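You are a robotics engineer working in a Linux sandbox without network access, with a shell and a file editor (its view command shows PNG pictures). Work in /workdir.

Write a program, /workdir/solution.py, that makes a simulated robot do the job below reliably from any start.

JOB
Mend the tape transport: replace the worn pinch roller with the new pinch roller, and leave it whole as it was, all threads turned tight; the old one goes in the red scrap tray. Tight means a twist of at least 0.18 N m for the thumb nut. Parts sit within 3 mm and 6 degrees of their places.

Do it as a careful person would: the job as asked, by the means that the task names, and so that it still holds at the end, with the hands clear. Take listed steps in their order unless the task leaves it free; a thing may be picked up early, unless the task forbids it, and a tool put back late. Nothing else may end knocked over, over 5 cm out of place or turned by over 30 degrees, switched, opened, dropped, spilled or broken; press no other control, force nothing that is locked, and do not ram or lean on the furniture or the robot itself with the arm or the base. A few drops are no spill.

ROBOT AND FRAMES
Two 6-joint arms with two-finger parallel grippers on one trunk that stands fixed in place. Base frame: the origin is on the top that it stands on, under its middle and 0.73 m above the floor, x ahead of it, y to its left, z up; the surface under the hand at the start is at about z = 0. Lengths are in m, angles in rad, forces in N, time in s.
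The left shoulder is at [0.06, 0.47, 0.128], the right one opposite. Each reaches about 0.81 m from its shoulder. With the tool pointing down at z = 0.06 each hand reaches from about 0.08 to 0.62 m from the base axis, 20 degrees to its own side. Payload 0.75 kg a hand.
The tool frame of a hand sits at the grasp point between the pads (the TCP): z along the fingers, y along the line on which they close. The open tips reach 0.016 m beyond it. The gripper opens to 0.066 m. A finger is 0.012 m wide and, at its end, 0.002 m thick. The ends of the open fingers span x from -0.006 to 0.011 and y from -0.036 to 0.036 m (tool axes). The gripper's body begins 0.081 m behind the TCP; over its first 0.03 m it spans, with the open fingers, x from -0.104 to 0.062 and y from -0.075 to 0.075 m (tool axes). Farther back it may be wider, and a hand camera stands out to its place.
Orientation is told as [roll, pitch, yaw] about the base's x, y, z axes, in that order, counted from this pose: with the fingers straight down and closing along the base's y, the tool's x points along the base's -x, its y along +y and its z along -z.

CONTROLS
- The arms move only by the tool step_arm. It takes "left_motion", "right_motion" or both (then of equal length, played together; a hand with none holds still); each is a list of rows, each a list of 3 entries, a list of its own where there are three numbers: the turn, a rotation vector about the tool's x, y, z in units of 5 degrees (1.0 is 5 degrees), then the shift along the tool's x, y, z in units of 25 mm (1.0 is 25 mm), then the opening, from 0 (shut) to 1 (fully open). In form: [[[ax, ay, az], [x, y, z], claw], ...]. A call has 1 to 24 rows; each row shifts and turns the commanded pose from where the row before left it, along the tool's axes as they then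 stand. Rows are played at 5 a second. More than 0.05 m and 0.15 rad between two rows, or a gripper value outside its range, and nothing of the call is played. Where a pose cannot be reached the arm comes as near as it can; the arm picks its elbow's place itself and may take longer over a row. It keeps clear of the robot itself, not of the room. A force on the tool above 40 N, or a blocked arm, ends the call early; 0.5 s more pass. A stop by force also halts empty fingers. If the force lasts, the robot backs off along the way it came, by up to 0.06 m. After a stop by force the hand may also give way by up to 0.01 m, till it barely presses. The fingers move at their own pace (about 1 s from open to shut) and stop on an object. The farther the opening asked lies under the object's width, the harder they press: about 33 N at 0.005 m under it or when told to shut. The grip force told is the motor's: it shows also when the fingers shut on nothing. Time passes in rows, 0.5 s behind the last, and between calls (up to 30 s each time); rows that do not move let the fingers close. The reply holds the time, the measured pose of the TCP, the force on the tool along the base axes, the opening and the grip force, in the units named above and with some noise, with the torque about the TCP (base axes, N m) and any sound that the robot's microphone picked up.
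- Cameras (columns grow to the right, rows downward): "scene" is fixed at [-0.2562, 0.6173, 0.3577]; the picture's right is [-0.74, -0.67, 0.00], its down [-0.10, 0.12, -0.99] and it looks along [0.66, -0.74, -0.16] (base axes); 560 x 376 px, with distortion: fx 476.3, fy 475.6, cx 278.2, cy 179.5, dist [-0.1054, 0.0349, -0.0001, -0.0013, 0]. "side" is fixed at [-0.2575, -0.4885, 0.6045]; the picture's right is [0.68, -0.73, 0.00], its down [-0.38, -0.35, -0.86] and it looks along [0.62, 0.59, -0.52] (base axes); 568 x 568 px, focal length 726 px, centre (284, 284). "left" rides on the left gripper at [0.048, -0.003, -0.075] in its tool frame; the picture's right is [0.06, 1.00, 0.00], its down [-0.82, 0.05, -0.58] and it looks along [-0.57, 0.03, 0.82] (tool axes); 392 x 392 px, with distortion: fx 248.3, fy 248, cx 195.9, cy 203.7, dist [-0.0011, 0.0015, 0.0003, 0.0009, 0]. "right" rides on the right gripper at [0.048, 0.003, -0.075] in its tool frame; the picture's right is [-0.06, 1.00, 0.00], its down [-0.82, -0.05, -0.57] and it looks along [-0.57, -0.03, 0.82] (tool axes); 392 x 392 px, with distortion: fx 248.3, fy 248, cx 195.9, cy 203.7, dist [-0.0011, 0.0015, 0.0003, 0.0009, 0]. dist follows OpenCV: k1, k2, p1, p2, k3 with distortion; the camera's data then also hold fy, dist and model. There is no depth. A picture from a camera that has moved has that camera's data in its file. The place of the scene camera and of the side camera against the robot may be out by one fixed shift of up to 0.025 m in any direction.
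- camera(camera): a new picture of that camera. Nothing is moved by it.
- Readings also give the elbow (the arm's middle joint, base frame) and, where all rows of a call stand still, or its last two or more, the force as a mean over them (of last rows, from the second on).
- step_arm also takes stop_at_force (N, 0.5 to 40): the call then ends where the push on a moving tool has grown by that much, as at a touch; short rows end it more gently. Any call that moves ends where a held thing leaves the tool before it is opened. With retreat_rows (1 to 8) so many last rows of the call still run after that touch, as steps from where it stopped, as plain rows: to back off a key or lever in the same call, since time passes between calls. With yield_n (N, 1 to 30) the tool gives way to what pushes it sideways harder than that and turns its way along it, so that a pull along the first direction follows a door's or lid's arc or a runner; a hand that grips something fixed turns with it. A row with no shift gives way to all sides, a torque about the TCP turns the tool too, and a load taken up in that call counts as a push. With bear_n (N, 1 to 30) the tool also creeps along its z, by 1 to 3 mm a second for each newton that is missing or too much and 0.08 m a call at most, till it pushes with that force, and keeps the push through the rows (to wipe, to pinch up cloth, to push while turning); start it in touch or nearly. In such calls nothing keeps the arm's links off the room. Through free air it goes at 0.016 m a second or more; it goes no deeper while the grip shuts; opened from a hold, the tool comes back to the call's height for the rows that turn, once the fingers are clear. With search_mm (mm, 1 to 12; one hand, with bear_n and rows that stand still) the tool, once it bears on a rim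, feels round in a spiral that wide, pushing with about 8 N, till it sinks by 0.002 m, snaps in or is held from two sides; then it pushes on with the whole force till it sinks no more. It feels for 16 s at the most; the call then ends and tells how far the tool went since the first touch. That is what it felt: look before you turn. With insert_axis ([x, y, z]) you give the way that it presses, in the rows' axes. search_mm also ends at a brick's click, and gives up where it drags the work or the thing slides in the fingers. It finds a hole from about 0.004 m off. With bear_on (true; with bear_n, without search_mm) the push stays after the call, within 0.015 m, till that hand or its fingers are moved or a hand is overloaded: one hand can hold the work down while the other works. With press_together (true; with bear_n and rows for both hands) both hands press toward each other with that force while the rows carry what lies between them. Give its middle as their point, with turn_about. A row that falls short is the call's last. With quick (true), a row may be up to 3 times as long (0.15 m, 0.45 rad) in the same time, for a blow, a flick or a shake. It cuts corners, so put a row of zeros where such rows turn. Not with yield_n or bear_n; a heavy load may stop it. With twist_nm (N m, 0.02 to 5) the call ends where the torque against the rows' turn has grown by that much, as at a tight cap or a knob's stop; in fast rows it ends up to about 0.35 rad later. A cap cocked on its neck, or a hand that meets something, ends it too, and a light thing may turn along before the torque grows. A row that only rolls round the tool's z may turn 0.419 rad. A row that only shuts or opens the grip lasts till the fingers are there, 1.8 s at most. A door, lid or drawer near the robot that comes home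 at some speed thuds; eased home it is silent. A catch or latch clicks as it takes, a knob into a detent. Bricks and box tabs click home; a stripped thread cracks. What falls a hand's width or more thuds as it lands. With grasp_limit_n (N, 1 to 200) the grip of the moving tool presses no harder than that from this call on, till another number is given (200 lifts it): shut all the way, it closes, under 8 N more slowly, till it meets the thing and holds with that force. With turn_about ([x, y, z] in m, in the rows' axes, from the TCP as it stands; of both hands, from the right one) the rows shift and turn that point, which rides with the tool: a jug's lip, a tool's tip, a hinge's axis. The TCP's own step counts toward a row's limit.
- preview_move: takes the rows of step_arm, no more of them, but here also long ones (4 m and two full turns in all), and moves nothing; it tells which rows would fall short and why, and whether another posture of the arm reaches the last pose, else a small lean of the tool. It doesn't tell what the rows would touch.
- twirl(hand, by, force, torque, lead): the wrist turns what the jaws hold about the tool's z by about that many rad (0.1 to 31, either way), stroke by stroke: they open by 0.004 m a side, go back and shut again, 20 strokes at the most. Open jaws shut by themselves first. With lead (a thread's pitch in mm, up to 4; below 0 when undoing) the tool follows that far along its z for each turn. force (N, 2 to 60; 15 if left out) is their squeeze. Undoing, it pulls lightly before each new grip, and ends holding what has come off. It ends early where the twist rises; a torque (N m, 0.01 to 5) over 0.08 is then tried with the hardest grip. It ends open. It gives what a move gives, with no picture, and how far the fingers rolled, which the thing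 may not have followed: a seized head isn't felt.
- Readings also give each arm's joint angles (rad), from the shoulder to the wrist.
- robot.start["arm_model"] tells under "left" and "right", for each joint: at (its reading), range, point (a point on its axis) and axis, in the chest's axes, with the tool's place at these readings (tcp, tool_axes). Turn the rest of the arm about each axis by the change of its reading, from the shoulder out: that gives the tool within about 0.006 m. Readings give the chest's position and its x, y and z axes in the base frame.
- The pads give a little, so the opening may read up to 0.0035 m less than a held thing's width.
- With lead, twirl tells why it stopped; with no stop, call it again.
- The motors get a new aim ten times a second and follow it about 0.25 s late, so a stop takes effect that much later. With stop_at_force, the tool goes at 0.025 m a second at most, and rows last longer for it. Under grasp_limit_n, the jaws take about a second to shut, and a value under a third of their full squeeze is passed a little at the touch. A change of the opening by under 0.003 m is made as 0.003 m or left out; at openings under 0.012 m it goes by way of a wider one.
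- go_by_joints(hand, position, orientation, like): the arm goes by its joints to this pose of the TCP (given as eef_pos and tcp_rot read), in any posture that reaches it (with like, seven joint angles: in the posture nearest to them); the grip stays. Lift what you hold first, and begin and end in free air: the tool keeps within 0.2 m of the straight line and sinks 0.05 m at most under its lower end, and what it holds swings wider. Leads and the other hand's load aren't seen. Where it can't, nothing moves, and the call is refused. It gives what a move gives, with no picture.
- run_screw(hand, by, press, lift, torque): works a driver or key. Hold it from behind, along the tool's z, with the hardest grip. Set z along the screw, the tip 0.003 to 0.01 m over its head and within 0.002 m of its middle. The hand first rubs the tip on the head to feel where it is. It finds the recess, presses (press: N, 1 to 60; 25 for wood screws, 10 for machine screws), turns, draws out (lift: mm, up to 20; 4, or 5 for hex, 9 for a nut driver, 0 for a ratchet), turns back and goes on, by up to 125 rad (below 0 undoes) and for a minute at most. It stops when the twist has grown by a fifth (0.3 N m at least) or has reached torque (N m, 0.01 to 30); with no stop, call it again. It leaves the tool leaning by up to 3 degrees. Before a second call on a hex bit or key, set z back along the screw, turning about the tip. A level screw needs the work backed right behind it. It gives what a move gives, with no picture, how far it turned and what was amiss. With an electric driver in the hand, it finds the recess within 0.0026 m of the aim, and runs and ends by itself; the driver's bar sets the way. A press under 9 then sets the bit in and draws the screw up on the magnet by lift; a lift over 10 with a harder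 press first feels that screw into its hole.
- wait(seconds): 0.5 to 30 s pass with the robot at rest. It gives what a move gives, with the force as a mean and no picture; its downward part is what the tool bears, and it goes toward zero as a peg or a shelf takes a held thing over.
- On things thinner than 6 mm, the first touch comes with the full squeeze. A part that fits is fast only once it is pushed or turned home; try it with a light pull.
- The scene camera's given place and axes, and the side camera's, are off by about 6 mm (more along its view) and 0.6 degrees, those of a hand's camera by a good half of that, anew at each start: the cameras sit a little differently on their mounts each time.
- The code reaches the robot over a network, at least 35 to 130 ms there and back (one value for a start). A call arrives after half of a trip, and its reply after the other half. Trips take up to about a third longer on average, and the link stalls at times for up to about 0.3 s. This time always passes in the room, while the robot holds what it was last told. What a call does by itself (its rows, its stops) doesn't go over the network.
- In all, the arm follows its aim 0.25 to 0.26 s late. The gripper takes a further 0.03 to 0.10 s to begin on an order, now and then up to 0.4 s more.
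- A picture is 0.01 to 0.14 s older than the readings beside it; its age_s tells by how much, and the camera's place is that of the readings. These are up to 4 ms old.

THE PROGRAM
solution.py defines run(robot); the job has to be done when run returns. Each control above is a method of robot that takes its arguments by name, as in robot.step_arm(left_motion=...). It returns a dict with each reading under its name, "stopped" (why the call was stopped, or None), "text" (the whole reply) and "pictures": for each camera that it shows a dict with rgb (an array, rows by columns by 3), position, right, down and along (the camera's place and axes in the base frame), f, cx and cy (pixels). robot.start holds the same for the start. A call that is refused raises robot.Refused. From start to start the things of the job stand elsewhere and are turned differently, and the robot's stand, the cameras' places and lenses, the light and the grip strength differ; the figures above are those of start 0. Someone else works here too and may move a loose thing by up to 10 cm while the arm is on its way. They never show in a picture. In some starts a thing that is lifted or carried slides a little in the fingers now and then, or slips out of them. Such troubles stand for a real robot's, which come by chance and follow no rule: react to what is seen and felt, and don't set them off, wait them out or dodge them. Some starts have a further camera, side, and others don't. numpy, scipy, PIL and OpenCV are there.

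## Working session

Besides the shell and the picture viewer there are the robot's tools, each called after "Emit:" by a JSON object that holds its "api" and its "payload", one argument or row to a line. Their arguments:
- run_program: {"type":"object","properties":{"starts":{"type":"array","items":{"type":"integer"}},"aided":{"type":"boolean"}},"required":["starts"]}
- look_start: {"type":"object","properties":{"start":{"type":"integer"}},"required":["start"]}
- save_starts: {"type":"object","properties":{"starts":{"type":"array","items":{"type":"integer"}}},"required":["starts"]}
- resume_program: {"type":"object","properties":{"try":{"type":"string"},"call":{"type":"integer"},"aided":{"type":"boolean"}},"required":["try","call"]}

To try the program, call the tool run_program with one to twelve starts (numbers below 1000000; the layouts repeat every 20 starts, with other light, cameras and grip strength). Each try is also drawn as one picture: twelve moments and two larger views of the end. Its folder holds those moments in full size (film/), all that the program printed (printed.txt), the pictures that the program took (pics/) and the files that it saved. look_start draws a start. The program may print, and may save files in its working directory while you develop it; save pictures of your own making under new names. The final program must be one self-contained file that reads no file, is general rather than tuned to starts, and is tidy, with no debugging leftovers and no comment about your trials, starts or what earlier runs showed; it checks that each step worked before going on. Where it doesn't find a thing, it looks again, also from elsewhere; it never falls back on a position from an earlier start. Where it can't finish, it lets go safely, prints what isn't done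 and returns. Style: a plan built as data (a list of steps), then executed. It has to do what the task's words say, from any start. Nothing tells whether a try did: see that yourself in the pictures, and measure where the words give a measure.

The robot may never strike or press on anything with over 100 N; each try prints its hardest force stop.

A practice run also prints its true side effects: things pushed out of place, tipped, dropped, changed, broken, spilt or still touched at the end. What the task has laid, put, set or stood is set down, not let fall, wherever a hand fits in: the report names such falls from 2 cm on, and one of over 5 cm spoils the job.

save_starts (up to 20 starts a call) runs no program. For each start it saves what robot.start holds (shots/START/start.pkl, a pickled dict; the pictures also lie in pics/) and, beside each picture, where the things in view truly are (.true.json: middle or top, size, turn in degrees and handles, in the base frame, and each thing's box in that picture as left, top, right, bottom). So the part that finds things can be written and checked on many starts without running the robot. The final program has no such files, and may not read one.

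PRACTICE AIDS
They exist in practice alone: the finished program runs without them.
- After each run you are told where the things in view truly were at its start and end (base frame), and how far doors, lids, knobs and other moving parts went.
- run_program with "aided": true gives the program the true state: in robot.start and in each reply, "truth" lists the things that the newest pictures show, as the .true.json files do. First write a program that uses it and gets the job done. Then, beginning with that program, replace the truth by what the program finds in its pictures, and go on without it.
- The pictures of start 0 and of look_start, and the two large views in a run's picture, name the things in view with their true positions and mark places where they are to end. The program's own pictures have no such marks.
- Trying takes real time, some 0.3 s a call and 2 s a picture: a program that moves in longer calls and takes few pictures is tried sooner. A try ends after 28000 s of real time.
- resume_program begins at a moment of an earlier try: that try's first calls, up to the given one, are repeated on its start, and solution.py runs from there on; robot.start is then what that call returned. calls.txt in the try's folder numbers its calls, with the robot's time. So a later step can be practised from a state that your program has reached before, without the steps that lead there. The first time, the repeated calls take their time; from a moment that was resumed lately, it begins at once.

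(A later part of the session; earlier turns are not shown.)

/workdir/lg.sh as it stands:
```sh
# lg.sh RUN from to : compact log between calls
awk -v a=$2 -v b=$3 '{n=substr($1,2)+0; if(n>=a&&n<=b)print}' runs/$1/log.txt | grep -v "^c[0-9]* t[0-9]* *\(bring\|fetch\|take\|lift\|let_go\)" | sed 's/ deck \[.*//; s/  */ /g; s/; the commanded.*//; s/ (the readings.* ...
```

```bash
cd /workdir; grep -n "TROUBLE" runs/014_start*/log.txt | sed 's/  */ /g; s/runs.014_//; s/.log.txt:[0-9]*//' | cut -c1-110 | awk '{k=$1; if(c[k]++<4) print}'; echo; awk '/=== STEP 12/,/=== STEP 13/' runs/014_start11/log.txt | grep -v " look " | sed 's/  */ /g'| cut -c1-150 | head -50
```

```text
start10:c405 t591 TROUBLE the cap does not go on
start11:c265 t433 TROUBLE the new roller is not where it was
start11:c272 t443 TROUBLE the new roller is not where it was
start11:c289 t462 TROUBLE the new roller is not seen in the fingers
start13:c353 t544 TROUBLE the cap does not go on
start13:c423 t705 TROUBLE the cap is not where it was
start13:c432 t727 TROUBLE the cap is not where it was
start13:c441 t746 TROUBLE the cap is not where it was
start13:c450 t764 TROUBLE the cap is not where it was
start13:c460 t802 TROUBLE the cap is not where it was
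start16:c425 t583 TROUBLE the new roller does not go on
start16:c460 t622 TROUBLE the fingers missed the cap
start16:c489 t691 TROUBLE the left arm was hindered: stopped in row 4 (left hand): the force on the tool passe
start16:c515 t794 TROUBLE the cap is not where it was
start16:c538 t828 TROUBLE the fingers missed the cap
start16:c551 t850 TROUBLE the fingers missed the cap
start16:c559 t869 TROUBLE the cap is not where it was
start4:c681 t952 TROUBLE the left nut slipped out of the fingers
start7:c703 t966 TROUBLE the left nut slipped out of the fingers
start9:c411 t582 TROUBLE the new roller does not go on
start9:c424 t608 TROUBLE the new roller is not where it was
start9:c530 t746 TROUBLE the cap does not go on
start9:c878 t1214 TROUBLE the left nut does not go on

c261 t430 === STEP 12 put_on new roller
c261 t430 bring new roller .
c261 t430 fetch new roller .
c261 t430 spot new roller .
c261 t430 look_closely L new roller
c263 t431 accept new roller False [(0.68, 64)] [139.2 -1.2 0. ] up 1.00 board (138 -1 foot 0 yaw 106 tilt 0)
c263 t431 accept new roller True [(0.68, 64)] [138.3 -0.4 0.1] up 1.00 board (138 -1 foot 0 yaw 106 tilt 0)
c263 t431 take L new roller
c263 t431 surround L new roller
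c265 t433 accept new roller False [(0.45, 42)] [138.3 -0.4 0.1] up 1.00 board (138 -1 foot 0 yaw 106 tilt 0)
c265 t433 accept new roller False [(0.45, 42)] [138.3 -0.4 0.1] up 1.00 board (138 -1 foot 0 yaw 106 tilt 0)
c265 t433 TROUBLE the new roller is not where it was
c265 t433 recover .
c266 t434 touch True tool [-194.3 -187.7 41.6] F -0.4 3.7 2.6 open 57.7
c268 t438 bring new roller .
c268 t438 fetch new roller .
c268 t438 spot new roller .
c268 t438 look_closely L new roller
c270 t441 accept new roller False [(0.67, 63)] [138.3 -0.5 0.2] up 1.00 board (138 -1 foot 0 yaw 106 tilt 0)
c270 t441 accept new roller True [(0.68, 64)] [138.4 -0.6 0.2] up 1.00 board (138 -1 foot 0 yaw 106 tilt 0)
c270 t441 take L new roller
c270 t441 surround L new roller
c272 t443 accept new roller False [(0.51, 48)] [138.4 -0.6 0.2] up 1.00 board (138 -1 foot 0 yaw 106 tilt 0)
c272 t443 accept new roller False [(0.51, 48)] [138.4 -0.6 0.2] up 1.00 board (138 -1 foot 0 yaw 106 tilt 0)
c272 t443 TROUBLE the new roller is not where it was
c272 t443 recover .
c273 t444 touch True tool [-193.3 -189.6 42.6] F 0.3 -1.9 4.1 open 57.7
c275 t448 bring new roller .
c275 t448 fetch new roller .
c275 t448 spot new roller .
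c275 t448 look_closely L new roller
c277 t451 accept new roller False [(0.69, 65)] [138.4 -0.7 0.2] up 1.00 board (138 -1 foot 0 yaw 106 tilt 0)
c277 t451 accept new roller True [(0.69, 65)] [138.4 -0.6 0.2] up 1.00 board (138 -1 foot 0 yaw 106 tilt 0)
c277 t451 take L new roller
c277 t451 surround L new roller
c279 t452 accept new roller False [(0.52, 49)] [138.4 -0.6 0.2] up 1.00 board (138 -1 foot 0 yaw 106 tilt 0)
c279 t452 accept new roller True [(0.53, 50)] [138.5 -0.5 0.5] up 1.00 board (138 -1 foot 0 yaw 106 tilt 0)
c286 t459 close_on L new roller
c287 t460 touch True tool [-194. -190.2 21.3] F -1.2 1.6 1.8 open 31.9
c287 t460 lift L new roller False
c289 t462 held new roller False sup 0.69/70 local [ 3.7 0.1 20.5] tilt 0.8 at [-197.9 -189.4 24.3] 0.6 open 31.9 (138 0 foot 23 yaw 106 tilt 1)
c289 t462 TROUBLE the new roller is not seen in the fingers
c289 t462 recover .
c291 t466 held new roller False sup 0.70/69 local [ 3.7 0.1 20.5] tilt 0.8 at [-197.3 -189.2 160.2] 0.5 open 31.9 (138 1 foot 159 yaw 106 tilt 0)
c291 t466 bring new roller .
c291 t466 fetch new roller .
c291 t466 enter L new roller
c294 t476 held new roller True sup 0.90/69 local [ 3.4 0.3 20.8] tilt 0.6 at [-15.5 -27.3 86.9] 1.0 open 31.9 (320 162 foot 87 yaw -105 tilt 1)
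c295 t478 touch True tool [-17. -26.6 94.4] F 1.9 -2.0 5.2 open 31.9
c296 t478 held new roller True sup 0.90/69 local [ 3.3 0.3 21. ] tilt 0.6 at [-14.7 -29.5 73.1] 0.3 open 31.9 (321 160 foot 73 yaw -104 tilt 0)
```

```bash
cd /workdir; sh lg.sh 014_start16 448 492 | cut -c1-165; cat runs/014_start16/calls.txt | sed -n '484,490p' | cut -c1-300
```

```text
c448 look l sup 0.79 b20 d117/153 tool [-12. -26.9 74.9] w1.78
c448 held new roller sup 0.99/69 local [ 2.4 0.2 21.8] tilt 0.5 at [-14. -28.5 53.1] 0.4 open 32.1 (321 61 foot 53 yaw -31 tilt 1)
c449 touch tool [-13.2 -26.8 69.5] F 2.2 -3.7 17.4 open 32.1
c450 look l sup 0.79 b18 d108/141 tool [-12.4 -26.6 69.7] w1.79
c450 held new roller sup 0.99/69 local [ 2.4 0.3 21.7] tilt 0.6 at [-14.4 -28.3 48. ] 0.3 open 32.1 (320 61 foot 48 yaw -31 tilt 1)
c451 touch tool [-13.2 -26. 64.9] F -5.1 7.5 0.9 open 46.1
c452 inspect L new roller 0.003
c453 look l sup 0.84 b26 d207/253 tool [-12.5 -25.9 102.7] w1.79
c453 gap new roller -0.2 sup 0.99/94 (320 61 foot 48 yaw -32 tilt 0)
c453 === STEP 13 put_on cap
c453 spot cap .
c453 look_closely L cap
c455 look l sup 0.93 b46 d228/250 tool [-128.8 -92.3 97.2] w1.28
c455 accept cap [(0.89, 71)] [197.6 -0.5 24.8] up 1.00 board (207 -2 foot 25 yaw -92 tilt 0)
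c455 surround L cap
c457 look l sup 0.90 b18 d164/184 tool [-123.5 -92.5 62. ] w1.28
c457 accept cap [(0.94, 75)] [197.5 -0.4 24.9] up 1.00 board (207 -2 foot 25 yaw -92 tilt 0)
c459 look l sup 0.98 b15 d104/107 tool [-123.5 -92.5 44.6] w1.28
c459 close_on L cap
c460 !! stopped in row 2: the held thing left the tool
c460 touch False tool [-123. -91.6 43.4] F 0.2 -4.5 2.0 open 0.0
c460 TROUBLE the fingers missed the cap
c460 recover .
c461 touch tool [-122.5 -90.9 43.4] F 1.2 -2.8 1.4 open 12.0
c463 look l sup 0.96 b32 d203/214 tool [-123.1 -89. 182.8] w1.28
c463 spot cap .
c463 look_closely L cap
c465 look l sup 0.89 b51 d219/253 tool [-127. -91.2 87.3] w2.59
c465 accept cap False [(0.41, 33)] [197.5 -0.4 24.9] up 1.00 board (158 -10 foot 0 yaw -159 tilt 180)
c465 accept cap False [(0.42, 34)] [197.5 -0.4 24.9] up 1.00 board (158 -10 foot 0 yaw -159 tilt 180)
c465 accept cap [(0.9, 46), (0.81, 29), (0.78, 29)] [148.2 -8.4 11.3] up -1.00 board (158 -10 foot 0 yaw -159 tilt 180)
c465 look_closely L cap
c467 look l sup 0.91 b22 d245/260 tool [-177.1 -100.4 77.5] w1.65
c467 accept cap [(0.94, 46), (0.8, 41), (0.68, 56)] [148.9 -8.1 9.4] up -0.98 board (158 -10 foot 0 yaw -159 tilt 180)
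c467 surround L cap
c470 look l sup 1.00 b12 d0/0 tool [-173.7 -96.4 40.1] w-1.91
c470 accept cap False [(0.53, 28)] [148.9 -8.1 9.4] up -0.98 board (158 -10 foot 0 yaw -159 tilt 180)
c470 accept cap [(0.53, 28)] [143.5 -10. 9.6] up -0.98 board (158 -10 foot 0 yaw -159 tilt 180)
c472 look l sup 1.00 b11 d0/0 tool [-177.8 -99.1 41.8] w-1.90
c472 accept cap False [(0.45, 24)] [143.5 -10. 9.6] up -0.98 board (158 -10 foot 0 yaw -159 tilt 180)
c472 accept cap [(0.87, 45)] [147.7 -8.4 10.6] up -1.00 board (158 -10 foot 0 yaw -159 tilt 180)
c477 look l sup 0.00 b0 d0/0 tool [-172.4 -96.8 28.6] w-2.06
c481 !! stopped in row 1: the force on the tool passed its limit at 40 N
c481 close_on L cap
c482 touch tool [-173.2 -99. 29. ] F 0.8 -0.3 0.6 open 21.1
c484 look l sup 0.90 b9 d0/0 tool [-172.3 -97.2 55.1] w-2.03
c484 held cap sup 1.00/38 local [ 5.8 0.1 17.8] tilt 136.2 at [-180. -100. 38.2] 0.2 open 21.1 (154 -10 foot 26 yaw -140 tilt 180)
c484 park L cap
c484 set_down L cap .
c488 look l sup 1.00 b9 d0/0 tool [-115.9 -140.5 57.6] w1.46
c488 held cap sup 0.97/37 local [ 5.7 0.1 18.1] tilt 136.1 at [-119.7 -157.3 49.7] 88.4 open 21.1 (213 -73 foot 33 yaw 170 tilt 89)
c489 !! stopped in row 4: the force on the tool passed its limit at 40 N
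c489 TROUBLE the left arm was hindered: stopped in row 4: the force on the tool passed its limit at 40 N
c489 recover .
c491 look l sup 0.98 b26 d22/23 tool [-119.1 -138.2 185.2] w1.97
c491 held cap sup 1.00/37 local [ 5.7 0.1 18.1] tilt 136.0 at [-123.4 -154.9 177.3] 88.1 open 21.1 (209 -71 foot 161 yaw 170 tilt 88)
c491 park L cap
c491 set_down L cap .
484 673.1 s camera
485 680.0 s step_arm
486 685.4 s step_arm
487 689.3 s step_arm
488 689.4 s camera
489 691.0 s step_arm
490 694.8 s step_arm
```

```bash
cd /workdir; grep -h "heard" runs/014_start*/log.txt | sed 's/^c[0-9]* t[0-9]* *//' | cut -c1-90 | sort | uniq -c; sh lg.sh 014_start13 395 470 | grep "accept\|TROUBLE\|gap\|seek\|write" | cut -c1-150 | head -32; echo; sh lg.sh 014_start16 492 580 | grep "accept\|TROUBLE\|gap\|seek\|write\|!!" | cut -c1-150 | head -40
```

```text
     12 !! heard: pop
     11 !! heard: snap
c404 gap cap None sup 0.62/80 (321 62 foot 65 yaw -85 tilt 0)
c406 gap cap None sup 0.66/67 (321 62 foot 65 yaw -85 tilt 0)
c409 gap cap None sup 0.68/79 (321 62 foot 65 yaw -85 tilt 0)
c409 write_off cap
c415 accept cap [(0.94, 50), (0.74, 39), (0.66, 43)] [313.5 30.1 55.6] up 0.00 board (321 62 foot 65 yaw -85 tilt 0)
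c417 accept cap [(0.91, 48), (0.83, 25), (0.63, 45)] [313. 29. 55.6] up 0.00 board (321 62 foot 65 yaw -85 tilt 0)
c419 accept cap [(0.96, 51)] [313.1 28.8 55.6] up 0.01 board (321 62 foot 65 yaw -85 tilt 0)
c423 accept cap False [(0.37, 19)] [313.1 28.8 55.6] up 0.01 board (321 62 foot 65 yaw -85 tilt 0)
c423 accept cap False [(0.37, 19)] [313.1 28.8 55.6] up 0.01 board (321 62 foot 65 yaw -85 tilt 0)
c423 TROUBLE the cap is not where it was
c429 accept cap [(0.83, 43)] [312.9 31.9 55.5] up 0.01 board (321 62 foot 65 yaw -86 tilt 0)
c432 accept cap False [(0.43, 23)] [312.9 31.9 55.5] up 0.01 board (321 62 foot 65 yaw -85 tilt 0)
c432 accept cap False [(0.43, 23)] [312.9 31.9 55.5] up 0.01 board (321 62 foot 65 yaw -85 tilt 0)
c432 TROUBLE the cap is not where it was
c438 accept cap False [(0.36, 16)] [312.8 31.9 55.5] up 0.01 board (321 62 foot 65 yaw -86 tilt 0)
c438 accept cap [(0.67, 32)] [317. 30.8 55.5] up 0.01 board (321 62 foot 65 yaw -86 tilt 0)
c441 accept cap False [(0.26, 14)] [316.9 30.8 55.5] up 0.01 board (321 62 foot 65 yaw -86 tilt 0)
c441 accept cap False [(0.47, 17)] [316.9 30.8 55.5] up 0.01 board (321 62 foot 65 yaw -86 tilt 0)
c441 TROUBLE the cap is not where it was
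c447 accept cap False [(0.52, 35)] [316.9 30.9 55.5] up 0.01 board (321 62 foot 65 yaw -86 tilt 0)
c447 accept cap [(0.58, 41)] [319.3 33. 55.4] up 0.01 board (321 62 foot 65 yaw -86 tilt 0)
c450 accept cap False [(0.35, 18)] [319.3 33. 55.4] up 0.01 board (320 62 foot 65 yaw -86 tilt 0)
c450 accept cap False [(0.35, 18)] [319.3 33. 55.4] up 0.01 board (320 62 foot 65 yaw -86 tilt 0)
c450 TROUBLE the cap is not where it was
c456 accept cap False [(0.27, 14)] [319.3 33. 55.4] up 0.01 board (320 62 foot 65 yaw -86 tilt 0)
c456 accept cap False [(0.46, 24)] [319.3 33. 55.4] up 0.01 board (320 62 foot 65 yaw -86 tilt 0)
c456 accept cap [(0.76, 55), (0.72, 47), (0.66, 53)] [320.2 63.2 63.9] up 0.99 tape (320 62 foot 65 yaw -86 tilt 0)
c458 accept cap [(0.85, 53), (0.79, 52), (0.8, 52)] [326.7 62.9 70.4] up -0.01 board (320 62 foot 65 yaw -86 tilt 0)
c460 accept cap False [(0.47, 30)] [326.6 63. 70.4] up -0.01 board (320 62 foot 65 yaw -86 tilt 0)
c460 accept cap False [(0.47, 30)] [326.6 63. 70.4] up -0.01 board (320 62 foot 65 yaw -86 tilt 0)
c460 TROUBLE the cap is not where it was

c495 !! stopped in row 1: the force on the tool passed its limit at 40 N
c496 !! stopped in row 8: the force on the tool passed its limit at 48 N
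c502 accept cap [(0.88, 30), (0.82, 23), (0.71, 32)] [260.3 -19.6 55.2] up -0.06 board (216 -75 foot 4 yaw -176 tilt 83)
c504 accept cap [(0.79, 56), (0.76, 54), (0.73, 52)] [259.7 -1.2 73. ] up -0.00 board (216 -75 foot 4 yaw -176 tilt 83)
c506 accept cap [(0.85, 60), (0.83, 59), (0.82, 58)] [258.9 40.6 54. ] up -0.06 board (216 -75 foot 4 yaw -176 tilt 83)
c508 accept cap [(0.83, 59), (0.77, 55), (0.76, 54)] [258.3 83.6 59.5] up -0.05 board (216 -75 foot 4 yaw -176 tilt 83)
c510 accept cap [(0.86, 61), (0.78, 64), (0.82, 58)] [258.3 88.4 56.8] up -0.00 board (216 -75 foot 4 yaw -176 tilt 83)
c512 accept cap [(0.83, 58)] [258.1 88.3 56.7] up -0.01 board (216 -75 foot 4 yaw -176 tilt 83)
c515 accept cap False [(0.34, 27)] [258. 88.4 56.8] up -0.01 board (216 -75 foot 4 yaw -176 tilt 83)
c515 accept cap False [(0.34, 27)] [258. 88.4 56.8] up -0.01 board (216 -75 foot 4 yaw -176 tilt 83)
c515 TROUBLE the cap is not where it was
c521 accept cap False [(0.19, 10)] [258. 88.4 56.7] up -0.01 board (216 -75 foot 4 yaw -176 tilt 83)
c521 accept cap [(0.55, 29)] [265.7 88.3 56.8] up -0.01 board (216 -75 foot 4 yaw -176 tilt 83)
c524 accept cap False [(0.4, 28)] [265.7 88.2 56.8] up -0.01 board (216 -75 foot 4 yaw -176 tilt 83)
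c524 accept cap [(0.6, 42)] [269.9 89.4 56.7] up -0.01 board (216 -75 foot 4 yaw -176 tilt 83)
c527 accept cap False [(0.56, 40)] [269.9 89.4 56.7] up -0.01 board (216 -75 foot 4 yaw -176 tilt 83)
c527 accept cap [(0.65, 46)] [269.9 88.9 56.6] up -0.01 board (216 -75 foot 4 yaw -176 tilt 83)
c538 TROUBLE the fingers missed the cap
c543 accept cap False [(0.57, 30)] [270. 88.9 56.5] up -0.01 board (216 -75 foot 4 yaw -176 tilt 83)
c543 accept cap [(0.62, 33)] [266.5 94.2 56.6] up -0.01 board (216 -75 foot 4 yaw -176 tilt 83)
c546 accept cap False [(0.6, 37)] [266.5 94.2 56.6] up -0.01 board (216 -75 foot 4 yaw -176 tilt 83)
c546 accept cap [(0.61, 43)] [270.3 94.1 56.9] up -0.01 board (216 -75 foot 4 yaw -176 tilt 83)
c551 TROUBLE the fingers missed the cap
c557 accept cap False [(0.7, 50)] [270.3 94.1 56.8] up -0.01 board (216 -75 foot 4 yaw -176 tilt 83)
c557 accept cap [(0.7, 50)] [269.9 92.2 56.8] up -0.01 board (216 -75 foot 4 yaw -176 tilt 83)
c559 accept cap False [(0.33, 26)] [269.9 92.2 56.8] up -0.01 board (216 -75 foot 4 yaw -176 tilt 83)
c559 accept cap False [(0.33, 26)] [269.9 92.2 56.8] up -0.01 board (216 -75 foot 4 yaw -176 tilt 83)
c559 TROUBLE the cap is not where it was
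```

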